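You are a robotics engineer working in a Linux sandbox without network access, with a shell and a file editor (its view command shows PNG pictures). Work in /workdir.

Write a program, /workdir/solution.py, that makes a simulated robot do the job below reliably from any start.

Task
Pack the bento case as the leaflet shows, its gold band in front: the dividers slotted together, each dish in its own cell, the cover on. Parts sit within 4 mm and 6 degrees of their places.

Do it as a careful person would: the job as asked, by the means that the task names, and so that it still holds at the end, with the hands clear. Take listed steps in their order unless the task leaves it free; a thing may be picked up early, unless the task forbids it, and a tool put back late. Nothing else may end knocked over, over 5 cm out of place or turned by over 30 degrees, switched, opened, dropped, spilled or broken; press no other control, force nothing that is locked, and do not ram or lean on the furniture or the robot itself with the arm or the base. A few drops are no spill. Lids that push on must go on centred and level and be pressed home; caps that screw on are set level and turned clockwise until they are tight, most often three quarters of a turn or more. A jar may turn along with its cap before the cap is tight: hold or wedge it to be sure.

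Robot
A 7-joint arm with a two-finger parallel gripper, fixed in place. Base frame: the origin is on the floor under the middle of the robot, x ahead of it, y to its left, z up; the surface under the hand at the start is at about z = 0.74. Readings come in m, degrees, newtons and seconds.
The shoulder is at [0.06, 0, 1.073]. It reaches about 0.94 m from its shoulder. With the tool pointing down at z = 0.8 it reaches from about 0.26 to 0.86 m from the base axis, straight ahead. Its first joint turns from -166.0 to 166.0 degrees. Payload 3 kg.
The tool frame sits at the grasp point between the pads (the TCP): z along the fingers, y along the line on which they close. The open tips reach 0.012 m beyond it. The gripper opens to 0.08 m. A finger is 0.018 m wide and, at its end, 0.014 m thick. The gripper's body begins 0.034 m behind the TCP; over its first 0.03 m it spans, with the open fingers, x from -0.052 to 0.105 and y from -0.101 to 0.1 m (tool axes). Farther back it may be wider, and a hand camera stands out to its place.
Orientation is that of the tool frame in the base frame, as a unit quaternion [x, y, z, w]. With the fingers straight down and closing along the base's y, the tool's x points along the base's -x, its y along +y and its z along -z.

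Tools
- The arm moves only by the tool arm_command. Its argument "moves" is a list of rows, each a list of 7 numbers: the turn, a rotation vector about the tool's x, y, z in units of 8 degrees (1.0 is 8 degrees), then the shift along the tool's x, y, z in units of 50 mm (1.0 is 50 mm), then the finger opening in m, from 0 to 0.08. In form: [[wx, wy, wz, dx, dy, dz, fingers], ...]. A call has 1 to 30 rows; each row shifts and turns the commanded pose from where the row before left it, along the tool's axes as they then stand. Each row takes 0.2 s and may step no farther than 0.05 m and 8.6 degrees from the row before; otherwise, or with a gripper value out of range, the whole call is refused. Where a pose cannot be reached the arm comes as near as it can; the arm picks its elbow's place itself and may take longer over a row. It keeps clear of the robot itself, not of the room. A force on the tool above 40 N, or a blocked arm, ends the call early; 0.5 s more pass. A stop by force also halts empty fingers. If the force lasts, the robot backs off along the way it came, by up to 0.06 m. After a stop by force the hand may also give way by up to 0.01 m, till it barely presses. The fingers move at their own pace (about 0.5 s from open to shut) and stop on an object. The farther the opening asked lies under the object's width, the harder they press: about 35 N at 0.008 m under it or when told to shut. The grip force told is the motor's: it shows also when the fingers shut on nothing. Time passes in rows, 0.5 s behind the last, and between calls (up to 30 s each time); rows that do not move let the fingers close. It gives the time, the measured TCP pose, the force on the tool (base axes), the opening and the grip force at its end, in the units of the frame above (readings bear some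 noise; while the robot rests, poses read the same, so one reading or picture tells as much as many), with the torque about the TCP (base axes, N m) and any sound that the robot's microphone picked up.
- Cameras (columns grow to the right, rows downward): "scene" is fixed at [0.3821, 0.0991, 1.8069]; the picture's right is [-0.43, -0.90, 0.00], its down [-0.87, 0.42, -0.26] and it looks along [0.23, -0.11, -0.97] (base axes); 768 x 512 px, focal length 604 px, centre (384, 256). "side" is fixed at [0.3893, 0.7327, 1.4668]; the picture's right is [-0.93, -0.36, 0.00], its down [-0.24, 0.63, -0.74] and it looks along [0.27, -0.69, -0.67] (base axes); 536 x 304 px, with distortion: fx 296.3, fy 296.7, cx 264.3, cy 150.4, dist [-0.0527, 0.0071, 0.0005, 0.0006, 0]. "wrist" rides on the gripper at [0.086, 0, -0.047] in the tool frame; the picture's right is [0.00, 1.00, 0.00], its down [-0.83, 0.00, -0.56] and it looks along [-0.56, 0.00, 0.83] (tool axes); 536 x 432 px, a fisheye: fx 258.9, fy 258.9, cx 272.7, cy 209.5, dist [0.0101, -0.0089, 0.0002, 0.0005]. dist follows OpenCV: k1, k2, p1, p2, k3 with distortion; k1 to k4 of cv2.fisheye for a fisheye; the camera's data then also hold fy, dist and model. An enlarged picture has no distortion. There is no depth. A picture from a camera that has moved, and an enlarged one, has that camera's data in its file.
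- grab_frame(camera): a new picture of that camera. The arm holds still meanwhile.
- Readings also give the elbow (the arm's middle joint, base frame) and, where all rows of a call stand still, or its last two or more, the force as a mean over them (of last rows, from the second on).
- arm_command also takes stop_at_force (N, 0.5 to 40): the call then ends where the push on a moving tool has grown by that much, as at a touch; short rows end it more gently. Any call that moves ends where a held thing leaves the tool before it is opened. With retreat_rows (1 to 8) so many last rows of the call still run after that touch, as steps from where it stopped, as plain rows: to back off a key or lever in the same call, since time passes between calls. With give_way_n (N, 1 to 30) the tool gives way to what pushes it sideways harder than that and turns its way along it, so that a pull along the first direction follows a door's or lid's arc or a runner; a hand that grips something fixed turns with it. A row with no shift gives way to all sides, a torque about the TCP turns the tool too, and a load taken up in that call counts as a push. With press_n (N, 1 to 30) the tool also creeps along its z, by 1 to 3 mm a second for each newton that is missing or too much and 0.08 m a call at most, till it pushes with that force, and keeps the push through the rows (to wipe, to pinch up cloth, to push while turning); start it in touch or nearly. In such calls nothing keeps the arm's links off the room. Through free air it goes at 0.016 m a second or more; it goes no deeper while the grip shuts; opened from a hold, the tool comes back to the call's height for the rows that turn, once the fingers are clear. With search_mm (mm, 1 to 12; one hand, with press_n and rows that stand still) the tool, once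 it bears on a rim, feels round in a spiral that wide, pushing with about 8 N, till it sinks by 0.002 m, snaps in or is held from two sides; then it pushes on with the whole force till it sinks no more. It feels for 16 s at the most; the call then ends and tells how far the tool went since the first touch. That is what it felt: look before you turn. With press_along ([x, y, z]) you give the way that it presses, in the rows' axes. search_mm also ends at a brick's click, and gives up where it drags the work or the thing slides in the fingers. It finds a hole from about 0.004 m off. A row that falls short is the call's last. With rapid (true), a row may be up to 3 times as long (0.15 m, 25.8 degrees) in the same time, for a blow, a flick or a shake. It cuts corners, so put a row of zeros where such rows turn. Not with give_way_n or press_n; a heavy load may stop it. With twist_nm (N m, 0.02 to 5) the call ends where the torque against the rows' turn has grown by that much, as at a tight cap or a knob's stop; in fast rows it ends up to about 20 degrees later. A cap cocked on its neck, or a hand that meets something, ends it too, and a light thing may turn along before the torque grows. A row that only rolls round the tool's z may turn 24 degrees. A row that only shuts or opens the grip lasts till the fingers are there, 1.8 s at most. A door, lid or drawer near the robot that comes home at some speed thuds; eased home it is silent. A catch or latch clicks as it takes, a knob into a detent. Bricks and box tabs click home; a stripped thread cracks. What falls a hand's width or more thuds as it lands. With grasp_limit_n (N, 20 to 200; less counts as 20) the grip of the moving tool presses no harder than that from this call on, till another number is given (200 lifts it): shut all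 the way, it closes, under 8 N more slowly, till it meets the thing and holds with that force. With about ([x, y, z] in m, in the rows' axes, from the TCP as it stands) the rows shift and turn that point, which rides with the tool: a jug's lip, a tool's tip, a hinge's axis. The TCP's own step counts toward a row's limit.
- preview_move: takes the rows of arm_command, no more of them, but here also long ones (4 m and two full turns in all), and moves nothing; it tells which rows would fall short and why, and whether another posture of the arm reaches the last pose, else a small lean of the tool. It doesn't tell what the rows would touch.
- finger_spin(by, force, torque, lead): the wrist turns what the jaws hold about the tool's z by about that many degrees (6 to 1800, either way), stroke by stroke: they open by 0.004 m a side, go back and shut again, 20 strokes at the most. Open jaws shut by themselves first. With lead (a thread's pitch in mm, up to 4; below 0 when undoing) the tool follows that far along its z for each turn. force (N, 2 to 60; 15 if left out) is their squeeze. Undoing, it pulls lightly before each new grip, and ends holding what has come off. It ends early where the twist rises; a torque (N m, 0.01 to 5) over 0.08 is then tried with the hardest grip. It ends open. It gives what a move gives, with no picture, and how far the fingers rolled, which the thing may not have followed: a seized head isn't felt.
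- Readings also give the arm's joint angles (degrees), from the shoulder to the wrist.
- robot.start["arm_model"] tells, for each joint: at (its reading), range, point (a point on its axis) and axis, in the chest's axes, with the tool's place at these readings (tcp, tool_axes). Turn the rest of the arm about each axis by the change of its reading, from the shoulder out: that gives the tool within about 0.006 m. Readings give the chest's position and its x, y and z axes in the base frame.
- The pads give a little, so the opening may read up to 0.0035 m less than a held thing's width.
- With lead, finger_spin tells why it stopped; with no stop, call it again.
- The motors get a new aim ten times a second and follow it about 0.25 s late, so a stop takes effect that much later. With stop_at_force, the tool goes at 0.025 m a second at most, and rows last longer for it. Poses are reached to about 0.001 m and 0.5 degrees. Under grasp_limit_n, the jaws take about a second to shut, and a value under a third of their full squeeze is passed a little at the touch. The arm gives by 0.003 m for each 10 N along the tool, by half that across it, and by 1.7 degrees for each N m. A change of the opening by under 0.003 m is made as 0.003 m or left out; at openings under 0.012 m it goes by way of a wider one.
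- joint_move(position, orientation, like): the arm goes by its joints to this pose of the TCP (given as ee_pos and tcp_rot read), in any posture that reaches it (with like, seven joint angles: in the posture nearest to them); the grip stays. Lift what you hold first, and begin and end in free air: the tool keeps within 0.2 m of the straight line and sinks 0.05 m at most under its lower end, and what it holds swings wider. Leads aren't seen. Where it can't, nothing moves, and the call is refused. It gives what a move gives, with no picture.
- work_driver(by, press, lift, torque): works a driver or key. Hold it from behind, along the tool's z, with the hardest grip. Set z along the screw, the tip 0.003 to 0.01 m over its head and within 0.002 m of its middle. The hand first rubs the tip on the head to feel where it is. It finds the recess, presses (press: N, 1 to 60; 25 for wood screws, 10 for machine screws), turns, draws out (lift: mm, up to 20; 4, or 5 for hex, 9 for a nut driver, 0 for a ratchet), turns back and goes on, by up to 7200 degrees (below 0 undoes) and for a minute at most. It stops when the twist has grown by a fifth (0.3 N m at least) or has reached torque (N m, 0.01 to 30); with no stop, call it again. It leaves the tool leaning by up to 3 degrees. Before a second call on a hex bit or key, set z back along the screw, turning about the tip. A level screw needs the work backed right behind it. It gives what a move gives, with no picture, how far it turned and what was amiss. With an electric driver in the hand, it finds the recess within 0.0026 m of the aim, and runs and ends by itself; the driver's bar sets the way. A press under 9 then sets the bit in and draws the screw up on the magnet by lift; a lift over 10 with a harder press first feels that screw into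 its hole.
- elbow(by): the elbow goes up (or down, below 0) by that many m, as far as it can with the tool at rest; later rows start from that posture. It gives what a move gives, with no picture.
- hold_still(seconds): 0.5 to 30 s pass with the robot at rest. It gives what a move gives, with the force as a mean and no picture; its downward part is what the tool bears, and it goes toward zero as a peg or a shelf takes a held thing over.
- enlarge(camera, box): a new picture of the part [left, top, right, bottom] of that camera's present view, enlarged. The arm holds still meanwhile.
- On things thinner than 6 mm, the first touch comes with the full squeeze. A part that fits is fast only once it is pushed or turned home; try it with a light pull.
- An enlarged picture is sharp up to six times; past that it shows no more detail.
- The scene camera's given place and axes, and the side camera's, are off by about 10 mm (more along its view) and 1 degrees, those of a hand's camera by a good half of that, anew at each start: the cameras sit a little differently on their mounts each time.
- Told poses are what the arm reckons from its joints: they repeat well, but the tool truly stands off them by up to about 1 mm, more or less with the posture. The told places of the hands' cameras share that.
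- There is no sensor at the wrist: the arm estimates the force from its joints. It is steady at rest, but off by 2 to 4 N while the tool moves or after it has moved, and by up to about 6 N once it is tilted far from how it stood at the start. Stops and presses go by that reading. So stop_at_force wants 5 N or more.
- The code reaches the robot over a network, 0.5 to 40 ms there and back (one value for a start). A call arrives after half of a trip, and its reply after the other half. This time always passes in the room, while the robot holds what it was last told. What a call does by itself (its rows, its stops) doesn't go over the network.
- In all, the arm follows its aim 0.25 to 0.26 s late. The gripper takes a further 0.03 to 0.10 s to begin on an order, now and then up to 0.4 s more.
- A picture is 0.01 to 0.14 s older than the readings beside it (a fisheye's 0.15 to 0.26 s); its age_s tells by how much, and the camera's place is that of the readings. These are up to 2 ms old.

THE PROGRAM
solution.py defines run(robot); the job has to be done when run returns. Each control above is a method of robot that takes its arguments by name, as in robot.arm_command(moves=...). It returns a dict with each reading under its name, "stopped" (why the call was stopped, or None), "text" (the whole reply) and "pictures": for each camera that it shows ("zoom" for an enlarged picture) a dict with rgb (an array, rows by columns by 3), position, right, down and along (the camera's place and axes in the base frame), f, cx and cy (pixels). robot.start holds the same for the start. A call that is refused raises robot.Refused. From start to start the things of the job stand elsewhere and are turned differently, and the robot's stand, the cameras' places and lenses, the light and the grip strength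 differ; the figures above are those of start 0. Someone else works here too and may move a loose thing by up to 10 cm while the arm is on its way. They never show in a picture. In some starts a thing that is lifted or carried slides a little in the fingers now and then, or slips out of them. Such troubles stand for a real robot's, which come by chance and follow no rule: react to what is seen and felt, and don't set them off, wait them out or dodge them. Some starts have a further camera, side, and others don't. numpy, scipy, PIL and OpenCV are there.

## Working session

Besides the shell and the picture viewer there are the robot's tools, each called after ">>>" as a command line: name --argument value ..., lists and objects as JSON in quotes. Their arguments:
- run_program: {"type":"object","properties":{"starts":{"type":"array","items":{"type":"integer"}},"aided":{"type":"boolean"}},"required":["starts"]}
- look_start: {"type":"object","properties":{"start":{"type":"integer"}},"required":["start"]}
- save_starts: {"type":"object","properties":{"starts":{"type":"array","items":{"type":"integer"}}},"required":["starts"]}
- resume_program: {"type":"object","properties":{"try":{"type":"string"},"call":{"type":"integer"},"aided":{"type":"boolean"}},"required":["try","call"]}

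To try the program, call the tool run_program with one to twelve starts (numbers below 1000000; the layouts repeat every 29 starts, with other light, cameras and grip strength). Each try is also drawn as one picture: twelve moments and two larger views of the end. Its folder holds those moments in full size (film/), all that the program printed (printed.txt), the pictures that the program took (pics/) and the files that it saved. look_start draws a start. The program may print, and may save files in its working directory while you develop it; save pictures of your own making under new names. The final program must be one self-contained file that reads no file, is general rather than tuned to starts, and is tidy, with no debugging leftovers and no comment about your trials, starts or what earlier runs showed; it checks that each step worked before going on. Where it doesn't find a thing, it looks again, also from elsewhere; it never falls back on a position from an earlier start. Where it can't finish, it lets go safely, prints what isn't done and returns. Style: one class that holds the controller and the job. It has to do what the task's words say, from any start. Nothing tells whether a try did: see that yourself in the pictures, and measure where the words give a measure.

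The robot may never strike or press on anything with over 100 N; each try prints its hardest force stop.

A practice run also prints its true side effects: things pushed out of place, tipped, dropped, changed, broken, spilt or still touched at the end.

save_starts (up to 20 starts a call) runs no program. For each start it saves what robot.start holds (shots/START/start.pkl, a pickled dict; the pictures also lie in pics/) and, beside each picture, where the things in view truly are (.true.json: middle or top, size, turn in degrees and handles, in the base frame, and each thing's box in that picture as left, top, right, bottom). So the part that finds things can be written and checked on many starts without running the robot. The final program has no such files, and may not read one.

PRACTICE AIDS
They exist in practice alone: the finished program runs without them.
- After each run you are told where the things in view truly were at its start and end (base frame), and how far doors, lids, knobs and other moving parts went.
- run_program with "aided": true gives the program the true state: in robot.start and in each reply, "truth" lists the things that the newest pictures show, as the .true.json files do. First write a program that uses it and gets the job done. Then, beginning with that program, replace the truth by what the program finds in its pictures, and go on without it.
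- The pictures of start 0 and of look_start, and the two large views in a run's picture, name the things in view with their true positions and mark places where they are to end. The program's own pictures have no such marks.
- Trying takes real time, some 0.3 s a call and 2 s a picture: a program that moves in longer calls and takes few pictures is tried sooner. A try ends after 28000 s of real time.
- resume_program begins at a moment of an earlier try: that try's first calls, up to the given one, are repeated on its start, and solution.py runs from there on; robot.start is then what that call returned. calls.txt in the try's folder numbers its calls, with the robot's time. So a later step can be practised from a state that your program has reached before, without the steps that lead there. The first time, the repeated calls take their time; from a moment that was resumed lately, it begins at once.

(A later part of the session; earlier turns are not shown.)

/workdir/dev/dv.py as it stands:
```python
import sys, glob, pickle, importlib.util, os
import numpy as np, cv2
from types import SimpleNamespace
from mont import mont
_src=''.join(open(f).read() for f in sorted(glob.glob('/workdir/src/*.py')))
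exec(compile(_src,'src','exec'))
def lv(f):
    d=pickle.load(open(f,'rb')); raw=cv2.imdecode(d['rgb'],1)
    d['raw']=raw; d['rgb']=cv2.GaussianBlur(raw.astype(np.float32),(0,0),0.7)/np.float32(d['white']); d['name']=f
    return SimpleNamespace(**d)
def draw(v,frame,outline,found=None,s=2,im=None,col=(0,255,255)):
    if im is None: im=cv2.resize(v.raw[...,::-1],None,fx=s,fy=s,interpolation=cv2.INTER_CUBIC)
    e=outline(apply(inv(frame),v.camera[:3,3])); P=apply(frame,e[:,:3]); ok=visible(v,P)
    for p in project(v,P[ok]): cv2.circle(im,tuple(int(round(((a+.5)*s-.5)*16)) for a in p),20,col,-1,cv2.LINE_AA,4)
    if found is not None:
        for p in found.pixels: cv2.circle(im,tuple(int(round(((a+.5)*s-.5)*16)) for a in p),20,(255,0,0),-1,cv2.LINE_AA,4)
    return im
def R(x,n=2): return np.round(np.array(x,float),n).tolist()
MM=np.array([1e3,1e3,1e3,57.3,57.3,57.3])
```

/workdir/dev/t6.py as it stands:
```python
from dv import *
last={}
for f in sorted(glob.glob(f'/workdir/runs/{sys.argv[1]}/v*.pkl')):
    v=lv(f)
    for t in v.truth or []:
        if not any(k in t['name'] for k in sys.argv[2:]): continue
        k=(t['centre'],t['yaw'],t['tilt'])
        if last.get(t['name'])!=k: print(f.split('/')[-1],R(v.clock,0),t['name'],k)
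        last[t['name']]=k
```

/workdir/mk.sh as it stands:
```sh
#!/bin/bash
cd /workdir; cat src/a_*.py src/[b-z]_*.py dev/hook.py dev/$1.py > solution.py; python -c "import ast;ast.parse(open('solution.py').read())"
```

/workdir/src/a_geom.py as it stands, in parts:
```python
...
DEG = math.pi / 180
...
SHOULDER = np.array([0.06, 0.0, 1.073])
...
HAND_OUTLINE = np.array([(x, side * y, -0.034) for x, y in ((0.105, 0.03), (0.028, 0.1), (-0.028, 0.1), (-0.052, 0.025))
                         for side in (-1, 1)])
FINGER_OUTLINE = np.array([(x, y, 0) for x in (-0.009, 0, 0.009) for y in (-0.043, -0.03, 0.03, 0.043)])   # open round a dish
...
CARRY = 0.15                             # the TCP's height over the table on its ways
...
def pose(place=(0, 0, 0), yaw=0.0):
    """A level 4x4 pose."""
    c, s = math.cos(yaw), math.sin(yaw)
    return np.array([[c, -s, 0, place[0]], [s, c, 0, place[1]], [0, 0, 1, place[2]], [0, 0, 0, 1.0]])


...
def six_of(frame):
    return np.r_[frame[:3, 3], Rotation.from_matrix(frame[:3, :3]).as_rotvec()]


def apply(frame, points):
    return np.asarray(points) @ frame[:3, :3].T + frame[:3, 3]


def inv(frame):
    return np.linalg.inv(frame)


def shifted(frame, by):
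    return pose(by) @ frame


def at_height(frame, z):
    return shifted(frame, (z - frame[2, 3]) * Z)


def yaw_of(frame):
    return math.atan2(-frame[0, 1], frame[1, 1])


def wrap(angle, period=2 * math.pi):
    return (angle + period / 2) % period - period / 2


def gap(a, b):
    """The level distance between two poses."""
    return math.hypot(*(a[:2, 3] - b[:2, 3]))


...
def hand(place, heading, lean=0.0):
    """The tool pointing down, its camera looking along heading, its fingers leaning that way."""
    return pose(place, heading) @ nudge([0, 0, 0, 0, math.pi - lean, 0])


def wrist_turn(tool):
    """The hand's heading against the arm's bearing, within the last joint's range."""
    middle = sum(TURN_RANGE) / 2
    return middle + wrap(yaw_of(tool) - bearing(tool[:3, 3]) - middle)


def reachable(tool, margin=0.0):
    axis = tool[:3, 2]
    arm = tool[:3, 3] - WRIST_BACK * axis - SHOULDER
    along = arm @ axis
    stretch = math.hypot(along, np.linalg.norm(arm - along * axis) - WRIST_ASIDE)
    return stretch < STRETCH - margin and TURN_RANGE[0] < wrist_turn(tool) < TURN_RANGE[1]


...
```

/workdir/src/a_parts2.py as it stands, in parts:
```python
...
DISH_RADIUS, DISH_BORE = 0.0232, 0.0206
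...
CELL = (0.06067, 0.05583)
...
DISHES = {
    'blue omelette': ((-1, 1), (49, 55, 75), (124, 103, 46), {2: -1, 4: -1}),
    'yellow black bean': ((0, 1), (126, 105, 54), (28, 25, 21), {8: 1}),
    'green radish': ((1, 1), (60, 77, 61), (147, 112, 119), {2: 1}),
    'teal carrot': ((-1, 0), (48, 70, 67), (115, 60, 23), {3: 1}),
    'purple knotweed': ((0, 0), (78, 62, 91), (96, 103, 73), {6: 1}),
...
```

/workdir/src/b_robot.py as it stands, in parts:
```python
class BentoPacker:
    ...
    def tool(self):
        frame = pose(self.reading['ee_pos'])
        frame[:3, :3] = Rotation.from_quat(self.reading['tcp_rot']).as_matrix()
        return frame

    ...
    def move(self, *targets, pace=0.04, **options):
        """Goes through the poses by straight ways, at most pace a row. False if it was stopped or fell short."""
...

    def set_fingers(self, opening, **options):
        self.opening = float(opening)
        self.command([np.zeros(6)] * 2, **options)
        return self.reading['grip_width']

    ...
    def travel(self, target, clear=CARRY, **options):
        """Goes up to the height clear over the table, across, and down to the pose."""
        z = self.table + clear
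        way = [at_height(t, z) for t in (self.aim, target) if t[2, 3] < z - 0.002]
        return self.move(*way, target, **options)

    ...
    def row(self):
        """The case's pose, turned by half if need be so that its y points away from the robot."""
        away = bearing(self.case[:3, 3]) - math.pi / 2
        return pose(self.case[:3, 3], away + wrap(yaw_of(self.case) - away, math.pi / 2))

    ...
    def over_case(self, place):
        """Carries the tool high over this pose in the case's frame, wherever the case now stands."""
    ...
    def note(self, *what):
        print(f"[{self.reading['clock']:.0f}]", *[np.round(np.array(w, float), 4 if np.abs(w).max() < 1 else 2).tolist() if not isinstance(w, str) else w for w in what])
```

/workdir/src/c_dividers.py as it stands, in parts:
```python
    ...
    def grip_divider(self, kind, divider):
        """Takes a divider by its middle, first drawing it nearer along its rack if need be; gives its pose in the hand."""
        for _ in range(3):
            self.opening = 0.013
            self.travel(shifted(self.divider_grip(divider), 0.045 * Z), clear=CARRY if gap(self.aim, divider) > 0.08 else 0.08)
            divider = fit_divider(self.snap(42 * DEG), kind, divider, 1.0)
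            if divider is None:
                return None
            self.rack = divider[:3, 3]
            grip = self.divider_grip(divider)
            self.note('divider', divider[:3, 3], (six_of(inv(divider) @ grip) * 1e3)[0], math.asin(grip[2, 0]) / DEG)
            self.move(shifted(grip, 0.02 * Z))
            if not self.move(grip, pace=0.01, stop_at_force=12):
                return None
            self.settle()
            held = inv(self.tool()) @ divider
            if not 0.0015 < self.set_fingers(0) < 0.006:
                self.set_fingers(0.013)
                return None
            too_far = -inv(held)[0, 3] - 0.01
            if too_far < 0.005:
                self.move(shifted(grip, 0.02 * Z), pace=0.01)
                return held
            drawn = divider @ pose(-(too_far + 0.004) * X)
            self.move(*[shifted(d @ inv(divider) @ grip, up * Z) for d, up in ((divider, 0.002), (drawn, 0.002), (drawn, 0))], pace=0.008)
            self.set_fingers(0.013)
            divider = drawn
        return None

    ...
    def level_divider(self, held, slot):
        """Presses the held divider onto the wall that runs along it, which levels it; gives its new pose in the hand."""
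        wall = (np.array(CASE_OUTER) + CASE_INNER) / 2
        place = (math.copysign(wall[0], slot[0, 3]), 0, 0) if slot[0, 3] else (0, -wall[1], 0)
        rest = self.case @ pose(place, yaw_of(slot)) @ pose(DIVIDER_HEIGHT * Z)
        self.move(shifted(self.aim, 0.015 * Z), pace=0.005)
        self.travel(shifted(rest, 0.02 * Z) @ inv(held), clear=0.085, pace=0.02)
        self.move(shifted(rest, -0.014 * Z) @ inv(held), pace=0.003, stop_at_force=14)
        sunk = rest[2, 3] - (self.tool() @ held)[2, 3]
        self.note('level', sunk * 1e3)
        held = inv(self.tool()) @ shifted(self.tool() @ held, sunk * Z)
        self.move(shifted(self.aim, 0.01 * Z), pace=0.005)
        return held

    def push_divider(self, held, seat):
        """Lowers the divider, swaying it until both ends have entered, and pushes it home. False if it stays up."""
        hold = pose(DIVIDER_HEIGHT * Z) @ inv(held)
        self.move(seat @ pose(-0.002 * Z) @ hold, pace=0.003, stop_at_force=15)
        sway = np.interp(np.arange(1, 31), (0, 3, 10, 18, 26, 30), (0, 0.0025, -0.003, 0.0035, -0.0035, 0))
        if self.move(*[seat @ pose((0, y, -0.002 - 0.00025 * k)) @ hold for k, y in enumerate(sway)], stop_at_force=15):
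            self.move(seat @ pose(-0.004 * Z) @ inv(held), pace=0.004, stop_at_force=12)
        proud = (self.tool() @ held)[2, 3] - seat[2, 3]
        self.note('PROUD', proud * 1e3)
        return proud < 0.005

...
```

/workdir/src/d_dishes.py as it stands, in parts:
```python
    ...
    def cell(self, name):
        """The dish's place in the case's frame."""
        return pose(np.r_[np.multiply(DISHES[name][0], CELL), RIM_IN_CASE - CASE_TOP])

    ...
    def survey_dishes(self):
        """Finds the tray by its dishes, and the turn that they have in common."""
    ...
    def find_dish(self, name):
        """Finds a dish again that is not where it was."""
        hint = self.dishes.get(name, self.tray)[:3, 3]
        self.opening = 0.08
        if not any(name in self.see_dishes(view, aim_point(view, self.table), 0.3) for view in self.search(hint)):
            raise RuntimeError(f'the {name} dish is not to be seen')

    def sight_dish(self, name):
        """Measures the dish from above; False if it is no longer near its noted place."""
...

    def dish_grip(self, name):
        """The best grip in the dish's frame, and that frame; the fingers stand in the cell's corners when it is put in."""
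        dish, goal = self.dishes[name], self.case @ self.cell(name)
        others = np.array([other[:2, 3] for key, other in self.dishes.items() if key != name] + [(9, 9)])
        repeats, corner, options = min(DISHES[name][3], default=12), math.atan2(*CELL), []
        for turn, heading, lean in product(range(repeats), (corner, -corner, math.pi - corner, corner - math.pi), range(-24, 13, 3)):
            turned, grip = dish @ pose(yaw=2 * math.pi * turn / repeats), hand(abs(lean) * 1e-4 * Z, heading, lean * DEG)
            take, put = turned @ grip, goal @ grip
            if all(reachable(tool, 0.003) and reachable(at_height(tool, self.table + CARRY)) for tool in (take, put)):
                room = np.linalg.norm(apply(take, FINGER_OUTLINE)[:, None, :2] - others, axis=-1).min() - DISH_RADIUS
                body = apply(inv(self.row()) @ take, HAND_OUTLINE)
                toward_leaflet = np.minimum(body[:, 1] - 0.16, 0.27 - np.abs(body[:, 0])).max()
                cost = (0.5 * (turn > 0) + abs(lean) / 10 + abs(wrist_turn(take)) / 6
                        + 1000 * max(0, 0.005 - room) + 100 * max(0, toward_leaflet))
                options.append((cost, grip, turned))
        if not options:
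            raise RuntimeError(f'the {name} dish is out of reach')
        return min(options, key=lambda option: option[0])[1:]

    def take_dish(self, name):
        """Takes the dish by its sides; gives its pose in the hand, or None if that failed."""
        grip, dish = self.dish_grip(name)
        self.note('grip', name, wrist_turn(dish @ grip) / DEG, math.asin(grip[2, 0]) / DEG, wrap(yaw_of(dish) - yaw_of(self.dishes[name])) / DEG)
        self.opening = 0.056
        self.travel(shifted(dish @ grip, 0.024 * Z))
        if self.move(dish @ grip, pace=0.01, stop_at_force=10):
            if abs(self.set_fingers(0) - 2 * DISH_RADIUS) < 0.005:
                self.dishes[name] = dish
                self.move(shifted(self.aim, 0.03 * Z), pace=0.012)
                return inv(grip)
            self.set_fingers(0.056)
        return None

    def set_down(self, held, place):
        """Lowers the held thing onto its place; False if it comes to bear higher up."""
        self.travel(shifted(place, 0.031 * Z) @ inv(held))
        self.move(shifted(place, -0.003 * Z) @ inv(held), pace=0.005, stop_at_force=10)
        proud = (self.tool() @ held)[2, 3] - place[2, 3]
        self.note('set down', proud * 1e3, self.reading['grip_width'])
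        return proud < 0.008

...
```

>>> run_program --starts '[25]' --aided true

```text
start 25: the program ran to its end; ended at 257 s after 166 calls; force stops 0; side effects: none; picture: runs/020_start25/film.png
truly, at the start (base frame, m): bento case middle [0.561, 0.401, 0.756], turned -39.0 degrees; long green divider middle [0.302, 0.717, 0.761], turned 45.0 degrees; short pale divider middle [0.264, 0.755, 0.761], turned 45.0 degrees; long green divider middle [0.321, 0.697, 0.761], turned 45.0 degrees; short pale divider middle [0.283, 0.736, 0.761], turned 45.0 degrees; clear cover middle [0.416, 0.603, 0.79], turned -45.0 degrees; blue omelette dish middle [0.83, 0.18, 0.764], turned -45.0 degrees; yellow black bean dish middle [0.773, 0.343, 0.764], turned -45.0 degrees; green radish dish middle [0.722, 0.183, 0.764], turned -45.0 degrees; teal carrot dish middle [0.882, 0.232, 0.764], turned -45.0 degrees; purple knotweed dish middle [0.667, 0.239, 0.764], turned -45.0 degrees; white pork dish middle [0.828, 0.287, 0.764], turned -45.0 degrees; pink soy bean dish middle [0.777, 0.128, 0.764], turned -45.0 degrees; brown rice dish middle [0.72, 0.291, 0.764], turned -45.0 degrees; orange plum dish middle [0.781, 0.216, 0.764], turned 132.0 degrees
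truly, at the end (base frame, m): bento case middle [0.563, 0.4, 0.756], turned -40.0 degrees; long green divider middle [0.581, 0.422, 0.76], turned 140.0 degrees; short pale divider middle [0.586, 0.381, 0.76], turned 50.0 degrees; long green divider middle [0.545, 0.379, 0.76], turned 140.0 degrees; short pale divider middle [0.539, 0.421, 0.76], turned 50.0 degrees; clear cover middle [0.417, 0.602, 0.79], turned -45.0 degrees; blue omelette dish middle [0.552, 0.483, 0.77], turned -39.0 degrees; yellow black bean dish middle [0.598, 0.445, 0.77], turned 5.0 degrees; green radish dish middle [0.646, 0.404, 0.77], turned -38.0 degrees; teal carrot dish middle [0.882, 0.232, 0.764], turned -45.0 degrees; purple knotweed dish middle [0.667, 0.239, 0.764], turned -45.0 degrees; white pork dish middle [0.828, 0.287, 0.764], turned -45.0 degrees; pink soy bean dish middle [0.777, 0.128, 0.764], turned -45.0 degrees; brown rice dish middle [0.72, 0.291, 0.764], turned -45.0 degrees; orange plum dish middle [0.781, 0.216, 0.764], turned 132.0 degrees; bento leaflet middle [0.756, 0.597, 0.873], turned -46.0 degrees
FAILED the teal carrot dish is out of reach
```

```bash
cd /workdir && sed -n '/dishes/,$p' runs/020_start25/log.txt | cut -c1-130 
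```

```text
[179] dishes 9.0 -45.45
[184] sight blue omelette [1.21, 0.17, 0.01]
[184] grip blue omelette -11.17 -3.0 0.0
[195] sight case 0.7665 [-0.38, 0.17, -0.37, -2.92]
   ~ 198.9 [0.5525, 0.4827, 0.7877] [-0.8, -0.3, 0.2] 0.0461 33.8 ['stopped in row 8: the force on the tool changed by as much as 
[199] set down -0.4987 0.0461
[204] sight case 0.7929 [-0.0515, -0.1796, -0.0686, -0.0059]
[204] sight blue omelette [0.3581, -0.0768, -0.1184]
[204] PACKED blue omelette [0.4093, 0.1025, -0.1181]
[208] sight yellow black bean [-0.4449, 0.5624, -0.0]
[208] grip yellow black bean 16.49 -3.0 -45.0
[219] sight case 0.8373 [-0.3695, 0.0728, -0.0738, 0.9429]
[222] set down -0.1987 0.0461
[230] sight case 0.8807 [0.7291, 0.008, 0.1082, 0.1846]
[230] sight yellow black bean [0.0233, 0.4039, 0.0]
[230] PACKED yellow black bean [-0.6954, 0.396, -0.0106]
[235] sight green radish [0.8465, -0.2307, -0.0]
[235] grip green radish -13.49 -0.0 0.0
[245] sight case 0.9407 [0.8165, 0.0782, 0.2535, 0.8928]
   ~ 248.3 [0.6461, 0.4039, 0.7937] [0.7, 0.7, 0.5] 0.0457 34.3 ['stopped in row 8: the force on the tool changed by as much as wa
[248] set down 5.8 0.0457
[253] sight case 0.9914 [-0.1667, 0.4887, 0.3811, -0.1242]
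[253] sight green radish [0.9167, -0.3369, -0.0]
[253] PACKED green radish [1.08, -0.82, 0.01]
FAILED the teal carrot dish is out of reach
TRUE blue omelette [-1.  1. -2.] 1.0 0
TRUE yellow black bean [-2.  1. -2.] 45.0 0
TRUE green radish [ 0.  1. -2.] 2.0 0
TRUE teal carrot [413.  76.  -8.] -5.0 0
TRUE purple knotweed [183. -56.  -8.] -5.0 0
TRUE white pork [215.  84.  -8.] -5.0 0
TRUE pink soy bean [399. -15.  -8.] -5.0 0
TRUE brown rice [190.  73.  -8.] -5.0 0
TRUE orange plum [225.  55.  -8.] 172.0 0
```

```bash
cd /workdir && python - <<'E'
s=open('src/b_robot.py').read()
s=s.replace("    def set_fingers(",'''    def lower(self, target, force=12):
        """Goes slowly down to the pose unless something is in the way; gives the height that is left."""
        for _ in range(2):
            if self.move(target, pace=0.005, stop_at_force=force):
                break
        return self.tool()[2, 3] - target[2, 3]

    def set_fingers(''')
open('src/b_robot.py','w').write(s)
s=open('src/c_dividers.py').read()
s=s.replace("if not self.move(grip, pace=0.01, stop_at_force=12):","if self.lower(grip) > 0.003:")
s=s.replace("self.move(shifted(rest, -0.014 * Z) @ inv(held), pace=0.003, stop_at_force=14)","self.move(shifted(rest, -0.006 * Z) @ inv(held), pace=0.003, stop_at_force=25)")
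s=s.replace("self.move(seat @ pose(-0.004 * Z) @ inv(held), pace=0.004, stop_at_force=12)","self.lower(seat @ pose(-0.0015 * Z) @ inv(held))")
open('src/c_dividers.py','w').write(s)
s=open('src/d_dishes.py').read()
a=s.index("    def dish_grip")
s=s[:a]+'''    def dish_grip(self, name):
        """The best way to take the dish: the tool's pose, the dish's pose in it, and whether that serves for its cell.

        In the cell the fingers have to stand in opposite corners. A dish too far off for that is first set nearer.
        """
        dish, goal = self.dishes[name], self.case @ self.cell(name)
        others = np.array([other[:2, 3] for key, other in self.dishes.items() if key != name] + [(9, 9)])
        repeats, corner = min(DISHES[name][3], default=12), math.atan2(*CELL)
        as_on_tray = abs(wrap(yaw_of(dish) - yaw_of(self.tray))) < 10 * DEG
        direct = product([True], range(repeats), (corner, -corner, math.pi - corner, corner - math.pi), range(-15, 13, 3))
        nearer = product([False], [0], np.arange(0, 360, 15) * DEG, range(-30, 13, 3))
        options = []
        for serves, turn, heading, lean in (*direct, *nearer):
            grip = hand(abs(lean) * 1e-4 * Z, heading, lean * DEG)
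            take = dish @ pose(yaw=2 * math.pi * turn / repeats) @ grip
            put = goal @ grip if serves else pose(self.tray[:3, 3], yaw_of(dish)) @ grip
            if all(reachable(tool, 0.003) and reachable(at_height(tool, self.table + CARRY)) for tool in (take, put)):
                room = np.linalg.norm(apply(take, FINGER_OUTLINE)[:, None, :2] - others, axis=-1).min() - DISH_RADIUS
                body = apply(inv(self.row()) @ take, HAND_OUTLINE)
                toward_leaflet = np.minimum(body[:, 1] - 0.17, 0.27 - np.abs(body[:, 0])).max()
                cost = (5 * (not serves) + 8 * (turn > 0 and as_on_tray) + abs(lean) / 10 + abs(wrist_turn(take)) / 6
                        + 2000 * max(0, 0.004 - room) + 100 * max(0, toward_leaflet))
                options.append((cost, take, inv(grip), serves))
        if not options:
            raise RuntimeError(f'the {name} dish is out of reach')
        return min(options, key=lambda option: option[0])[1:]

    def set_down(self, held, place):
        """Lowers the held dish onto its place; False if it comes to bear higher up."""
        self.travel(shifted(place, 0.031 * Z) @ inv(held))
        proud = self.lower(shifted(place, -0.0015 * Z) @ inv(held))
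        self.note('set down', proud * 1e3, self.reading['grip_width'])
        return proud < 0.009

    def move_dish(self, name):
        """Takes the dish by its sides and puts it into its cell, or back where it stood if it does not go in."""
        take, held, serves = self.dish_grip(name)
        self.note('grip', name, serves, wrist_turn(take) / DEG, math.asin(take[2, 0]) / DEG, wrap(yaw_of(take @ held) - yaw_of(self.dishes[name])) / DEG)
        self.opening = 0.056
        self.travel(shifted(take, 0.024 * Z))
        if self.lower(take) < 0.003 and abs(self.set_fingers(0) - 2 * DISH_RADIUS) < 0.005:
            del self.dishes[name]
            self.move(shifted(self.aim, 0.03 * Z), pace=0.012)
            if serves:
                self.over_case(self.cell(name) @ inv(held))
            place = self.case @ self.cell(name) if serves else pose(self.tray[:3, 3], yaw_of(take @ held))
            if not self.set_down(held, place):
                place = take @ held
                self.set_down(held, place)
            self.dishes[name] = place
        self.set_fingers(0.056)
        self.move(shifted(self.aim, 0.025 * Z), pace=0.015)

    def dish_in_place(self, name):
        off = six_of(inv(self.case @ self.cell(name)) @ self.dishes[name])
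        return math.hypot(*off[:2]) < 0.0028 and abs(off[5]) < 4.5 * DEG

    def pack_dish(self, name):
        for _ in range(7):
            if name in self.dishes:
                self.opening = 0.056
                above = gap(self.aim, self.dishes[name]) < 0.02
                self.travel(at_height(self.aim if above else self.dish_grip(name)[0], self.table + CARRY))
            if name not in self.dishes or not self.sight_dish(name):
                self.find_dish(name)
            elif self.dish_in_place(name):
                self.note('PACKED', name, (six_of(inv(self.case @ self.cell(name)) @ self.dishes[name]) * [1e3, 1e3, 1, 1, 1, 57.3])[[0, 1, 5]])
                return
            else:
                self.move_dish(name)
        raise RuntimeError(f'the {name} dish does not get into its cell')

    def pack_dishes(self):
        self.tag = 'tray'
        self.survey_dishes()
        for name in sorted(DISHES, key=lambda name: gap(self.dishes.get(name, self.tray), pose(SHOULDER))):
            self.tag = name.split()[0]
            self.pack_dish(name)

'''
open('src/d_dishes.py','w').write(s)
E
./mk.sh e9; grep -n "survey\|hold_still" runs/020_start25/calls.txt | head -0; awk '$2>170 && $2<180' runs/020_start25/calls.txt
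```

```text
106 170.6 s arm_command
107 172.7 s arm_command
108 173.6 s arm_command
109 174.7 s arm_command
110 177.6 s arm_command
111 179.1 s hold_still
112 179.1 s enlarge
```

>>> run_program --starts '[25,13]' --aided true

```text
start 25: the program ran to its end; ended at 502 s after 334 calls; force stops 0; side effects: none; picture: runs/021_start25/film.png
truly, at the start (base frame, m): bento case middle [0.561, 0.401, 0.756], turned -39.0 degrees; long green divider middle [0.302, 0.717, 0.761], turned 45.0 degrees; short pale divider middle [0.264, 0.755, 0.761], turned 45.0 degrees; long green divider middle [0.321, 0.697, 0.761], turned 45.0 degrees; short pale divider middle [0.283, 0.736, 0.761], turned 45.0 degrees; clear cover middle [0.416, 0.603, 0.79], turned -45.0 degrees; blue omelette dish middle [0.83, 0.18, 0.764], turned -45.0 degrees; yellow black bean dish middle [0.773, 0.343, 0.764], turned -45.0 degrees; green radish dish middle [0.722, 0.183, 0.764], turned -45.0 degrees; teal carrot dish middle [0.882, 0.232, 0.764], turned -45.0 degrees; purple knotweed dish middle [0.667, 0.239, 0.764], turned -45.0 degrees; white pork dish middle [0.828, 0.287, 0.764], turned -45.0 degrees; pink soy bean dish middle [0.777, 0.128, 0.764], turned -45.0 degrees; brown rice dish middle [0.72, 0.291, 0.764], turned -45.0 degrees; orange plum dish middle [0.781, 0.216, 0.764], turned 132.0 degrees
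truly, at the end (base frame, m): bento case middle [0.564, 0.401, 0.756], turned -39.0 degrees; long green divider middle [0.546, 0.379, 0.76], turned 141.0 degrees; short pale divider middle [0.588, 0.382, 0.76], turned 51.0 degrees; long green divider middle [0.582, 0.423, 0.76], turned 141.0 degrees; short pale divider middle [0.541, 0.421, 0.76], turned 51.0 degrees; clear cover middle [0.416, 0.602, 0.79], turned -45.0 degrees; blue omelette dish middle [0.553, 0.483, 0.77], turned -39.0 degrees; yellow black bean dish middle [0.601, 0.444, 0.77], turned -40.0 degrees; green radish dish middle [0.646, 0.406, 0.77], turned -38.0 degrees; teal carrot dish middle [0.517, 0.439, 0.77], turned -39.0 degrees; purple knotweed dish middle [0.564, 0.401, 0.77], turned -39.0 degrees; white pork dish middle [0.612, 0.362, 0.77], turned -40.0 degrees; pink soy bean dish middle [0.481, 0.397, 0.77], turned -40.0 degrees; brown rice dish middle [0.528, 0.357, 0.77], turned -40.0 degrees; orange plum dish middle [0.577, 0.319, 0.77], turned -39.0 degrees; bento leaflet middle [0.756, 0.597, 0.873], turned -46.0 degrees

start 13: the program ran to its end; ended at 420 s after 280 calls; force stops 0; side effects: none; picture: runs/021_start13/film.png
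truly, at the start (base frame, m): bento case middle [0.561, 0.397, 0.756], turned -50.0 degrees; long green divider middle [0.285, 0.699, 0.761], turned 46.0 degrees; short pale divider middle [0.246, 0.736, 0.761], turned 46.0 degrees; long green divider middle [0.305, 0.68, 0.761], turned 46.0 degrees; short pale divider middle [0.265, 0.717, 0.761], turned 46.0 degrees; clear cover middle [0.402, 0.588, 0.79], turned -44.0 degrees; blue omelette dish middle [0.833, 0.178, 0.764], turned -43.0 degrees; yellow black bean dish middle [0.77, 0.338, 0.764], turned -43.0 degrees; green radish dish middle [0.726, 0.177, 0.764], turned -43.0 degrees; teal carrot dish middle [0.884, 0.232, 0.764], turned -43.0 degrees; purple knotweed dish middle [0.669, 0.23, 0.764], turned -43.0 degrees; white pork dish middle [0.827, 0.285, 0.764], turned -43.0 degrees; pink soy bean dish middle [0.783, 0.124, 0.764], turned -43.0 degrees; brown rice dish middle [0.719, 0.284, 0.764], turned -43.0 degrees; orange plum dish middle [0.776, 0.231, 0.764], turned -43.0 degrees; divider board middle [0.355, 0.633, 0.749], turned -44.0 degrees
truly, at the end (base frame, m): bento case middle [0.565, 0.398, 0.756], turned -51.0 degrees; long green divider middle [0.544, 0.38, 0.76], turned 129.0 degrees; short pale divider middle [0.585, 0.375, 0.76], turned 39.0 degrees; long green divider middle [0.587, 0.416, 0.76], turned 129.0 degrees; short pale divider middle [0.546, 0.422, 0.76], turned 39.0 degrees; clear cover middle [0.402, 0.588, 0.79], turned -44.0 degrees; blue omelette dish middle [0.571, 0.481, 0.77], turned -50.0 degrees; yellow black bean dish middle [0.61, 0.434, 0.77], turned -50.0 degrees; green radish dish middle [0.647, 0.386, 0.77], turned -49.0 degrees; teal carrot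 dish middle [0.527, 0.443, 0.77], turned -51.0 degrees; purple knotweed dish middle [0.565, 0.397, 0.77], turned -51.0 degrees; white pork dish middle [0.604, 0.35, 0.77], turned -51.0 degrees; pink soy bean dish middle [0.484, 0.409, 0.77], turned -51.0 degrees; brown rice dish middle [0.523, 0.361, 0.77], turned -50.0 degrees; orange plum dish middle [0.561, 0.313, 0.77], turned -50.0 degrees; bento leaflet middle [0.742, 0.663, 0.873], turned -52.0 degrees
```

```bash
cd /workdir && for s in 25 13; do grep -E "PROUD|grip|PACKED|TRUE|~|set down" runs/021_start$s/log.txt | cut -c1-90 | sed 's/  */ /g' | paste - - - ; done
```

```text
[60] PROUD 0.2936	[96] PROUD 0.1255	[133] PROUD 0.0789
[170] PROUD -0.2002	[180] grip purple knotweed 1.0 -19.54 -0.0 0.0	[194] set down 1.47 0.0461
[199] PACKED purple knotweed [0.0356, -0.7427, -0.0777]	[204] grip green radish 1.0 -13.22 -0.0 0.0	[219] set down 4.47 0.0457
[224] PACKED green radish [-0.6234, -0.6992, -0.0014]	[228] grip brown rice 1.0 -21.51 -0.0 0.0	[242] set down 1.77 0.0457
[247] PACKED brown rice [0.1563, -0.8296, 0.0055]	[252] grip pink soy bean 1.0 -7.42 -0.0 0.0	[266] set down 1.97 0.0459
[271] PACKED pink soy bean [-0.95, 0.2893, -0.2603]	[276] grip orange plum 1.0 -16.53 -0.0 120.0	[293] set down 2.27 0.0457
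[298] grip orange plum 1.0 -25.05 -0.0 0.0	[316] set down 2.77 0.0457	[321] PACKED orange plum [0.5999, 0.8426, -0.0083]
[326] grip blue omelette 1.0 -11.23 -3.0 0.0	[341] set down 2.57 0.0457	[346] PACKED blue omelette [0.1102, -0.3618, -0.3659]
[351] grip yellow black bean 1.0 61.75 -6.0 0.0	[365] set down 2.17 0.0457	[370] PACKED yellow black bean [1.38, 0.16, -0.05]
[375] grip white pork 1.0 -18.6 -12.0 0.0	[393] grip white pork 1.0 -23.84 -0.0 0.0	[407] set down 2.77 0.0457
[412] PACKED white pork [0.2721, 0.1335, -0.8734]	[419] grip teal carrot 0.0 179.09 24.0 0.0	[430] set down 2.47 0.0457
[435] grip teal carrot 1.0 -16.39 -0.0 0.0	 ~ 446.6 [0.778, 0.2337, 0.8126] [0.1, 0.1, -0.6] 0.0 26.4 ['stopped in row 4: the held 	[455] set down 0.5657 0.0
[479] grip teal carrot 1.0 -8.09 -0.0 0.0	[493] set down 0.7657 0.0461	[498] PACKED teal carrot [0.4821, -0.7342, -0.3469]
TRUE blue omelette [ 1. 1. -2.] 0.0 0	TRUE yellow black bean [ 2. 1. -2.] -1.0 0	TRUE green radish [-0. -0. -2.] 1.0 0
TRUE teal carrot [ 0. -0. -2.] 0.0 0	TRUE purple knotweed [-0. 0. -2.] 0.0 0	TRUE white pork [ 1. -0. -2.] -1.0 0
TRUE pink soy bean [-1. 0. -2.] -1.0 0	TRUE brown rice [-0. -1. -2.] -1.0 0	TRUE orange plum [ 1. 0. -2.] 0.0 0
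[59] PROUD 0.1717	[96] PROUD -0.0141	[134] PROUD 3.17
[172] PROUD -0.111	[183] grip purple knotweed 1.0 -16.36 -0.0 0.0	[197] set down 1.6 0.0458
[202] PACKED purple knotweed [1.02, -1.17, -0.27]	[206] grip green radish 1.0 -11.31 -0.0 0.0	[220] set down 1.3 0.046
[226] PACKED green radish [-0.35, -1.05, -0.01]	[229] grip brown rice 1.0 -19.78 -0.0 0.0	[244] set down 1.5 0.0458
[249] PACKED brown rice [1.32, -0.98, 0.06]	[254] grip pink soy bean 1.0 -4.58 -0.0 0.0	[268] set down 1.2 0.046
[274] PACKED pink soy bean [0.41, 0.2815, -0.7174]	[278] grip orange plum 1.0 -14.38 -0.0 0.0	[292] set down 1.6 0.0458
[297] PACKED orange plum [1.88, -1.21, -0.3]	[301] grip yellow black bean 1.0 -21.95 -3.0 0.0	[315] set down 1.4 0.046
[320] PACKED yellow black bean [0.6302, 0.2797, -0.0094]	[325] grip blue omelette 1.0 -8.58 -3.0 0.0	[340] set down 3.6 0.0458
[345] PACKED blue omelette [0.506, -0.0694, 0.98]	[350] grip white pork 1.0 -16.08 -12.0 0.0	[364] set down 1.4 0.0458
[369] PACKED white pork [-0.0823, -0.4392, 0.0878]	[376] grip teal carrot 0.0 166.14 27.0 0.0	[387] set down 1.1 0.046
[392] grip teal carrot 1.0 -13.45 -0.0 0.0	[411] set down 1.4 0.0458	[416] PACKED teal carrot [1.34, -1.13, -0.67]
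TRUE blue omelette [-0. 1. -2.] 1.0 0	TRUE yellow black bean [ 0. 2. -2.] 1.0 0	TRUE green radish [ 0. 0. -2.] 2.0 0
TRUE teal carrot [ 2. -1. -2.] 0.0 0	TRUE purple knotweed [ 1. -1. -2.] 0.0 0	TRUE white pork [ 1. 0. -2.] 0.0 0
TRUE pink soy bean [ 1. -0. -2.] 0.0 0	TRUE brown rice [ 2. -0. -2.] 1.0 0	TRUE orange plum [ 3. -1. -2.] 1.0 0
```

```bash
cd /workdir && awk -F'[][ ]+' '{t=($1==""&&$2=="~")?$3:$2} (t>=270&&t<=300)||(t>=372&&t<=395)||(t>=432&&t<=480)' runs/021_start25/log.txt | cut -c1-200; awk '$2>374 && $2<393' runs/021_start25/calls.txt | paste -s; cd dev; python t6.py 021_start25 teal white orange
```

```text
[271] sight case 1.0 [-0.2055, -0.0836, -0.4334, 0.0575]
[271] sight pink soy bean [-1.15, 0.2, -0.26]
[271] PACKED pink soy bean [-0.95, 0.2893, -0.2603]
[276] sight orange plum [-0.66, 0.35, 57.91]
[276] grip orange plum 1.0 -16.53 -0.0 120.0
[290] sight case 0.8897 [-0.0432, -0.6977, -0.5864, 0.0686]
[293] set down 2.27 0.0457
[298] sight case 0.9194 [0.0462, -0.0775, -0.417, 0.6708]
[298] sight orange plum [1.79, 2.43, -1.4]
[298] grip orange plum 1.0 -25.05 -0.0 0.0
[375] sight white pork [1.92, 0.16, -0.36]
[375] grip white pork 1.0 -18.6 -12.0 0.0
[385] sight white pork [-7.14, -81.73, 80.93]
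[393] sight white pork [0.44, -0.5, -88.26]
[393] grip white pork 1.0 -23.84 -0.0 0.0
[435] sight teal carrot [0.4921, 0.3318, -0.5756]
[435] grip teal carrot 1.0 -16.39 -0.0 0.0
   ~ 446.6 [0.778, 0.2337, 0.8126] [0.1, 0.1, -0.6] 0.0 26.4 ['stopped in row 4: the held thing left the tool; the commanded pose is ']
[451] sight case 1.0 [-0.6805, -0.015, -0.0602, -0.1957]
[455] set down 0.5657 0.0
[460] sight case 1.0 [-0.4516, -0.0428, -0.1731, -0.3718]
[479] sight teal carrot [-0.24, 0.33, 1.94]
[479] grip teal carrot 1.0 -8.09 -0.0 0.0
248 374.9 s hold_still	249 374.9 s enlarge	250 376.8 s arm_command	251 378.5 s arm_command	252 379.6 s arm_command	253 380.9 s arm_command	254 382.0 s arm_command	255 383.5 s arm_command	256 385.0 s hold_still	257 385.0 s enlarge	258 387.2 s arm_command	259 388.7 s hold_still	260 388.7 s enlarge	261 391.1 s arm_command	262 392.6 s hold_still	263 392.6 s enlarge
v001_cal.pkl 0.0 teal carrot dish ([0.882, 0.232, 0.764], -45.0, 0)
v001_cal.pkl 0.0 white pork dish ([0.828, 0.287, 0.764], -45.0, 0)
v001_cal.pkl 0.0 orange plum dish ([0.781, 0.216, 0.764], 132.0, 0)
v039_orange.pkl 290.0 orange plum dish ([0.579, 0.32, 0.873], -40.0, 0)
v040_orange.pkl 298.0 orange plum dish ([0.578, 0.32, 0.77], -40.0, 0)
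v041_orange.pkl 313.0 orange plum dish ([0.576, 0.318, 0.873], -39.0, 0)
v042_orange.pkl 321.0 orange plum dish ([0.577, 0.319, 0.77], -39.0, 0)
v050_white.pkl 385.0 white pork dish ([0.764, 0.235, 0.764], -54.0, 0)
v053_white.pkl 403.0 white pork dish ([0.611, 0.363, 0.873], -40.0, 0)
v054_white.pkl 412.0 white pork dish ([0.612, 0.362, 0.77], -40.0, 0)
v056_teal.pkl 435.0 teal carrot dish ([0.776, 0.233, 0.764], -46.0, 0)
v057_teal.pkl 451.0 teal carrot dish ([0.771, 0.233, 0.764], -37.0, 0)
v063_teal.pkl 490.0 teal carrot dish ([0.517, 0.439, 0.874], -39.0, 0)
v064_teal.pkl 498.0 teal carrot dish ([0.517, 0.439, 0.77], -39.0, 0)
```

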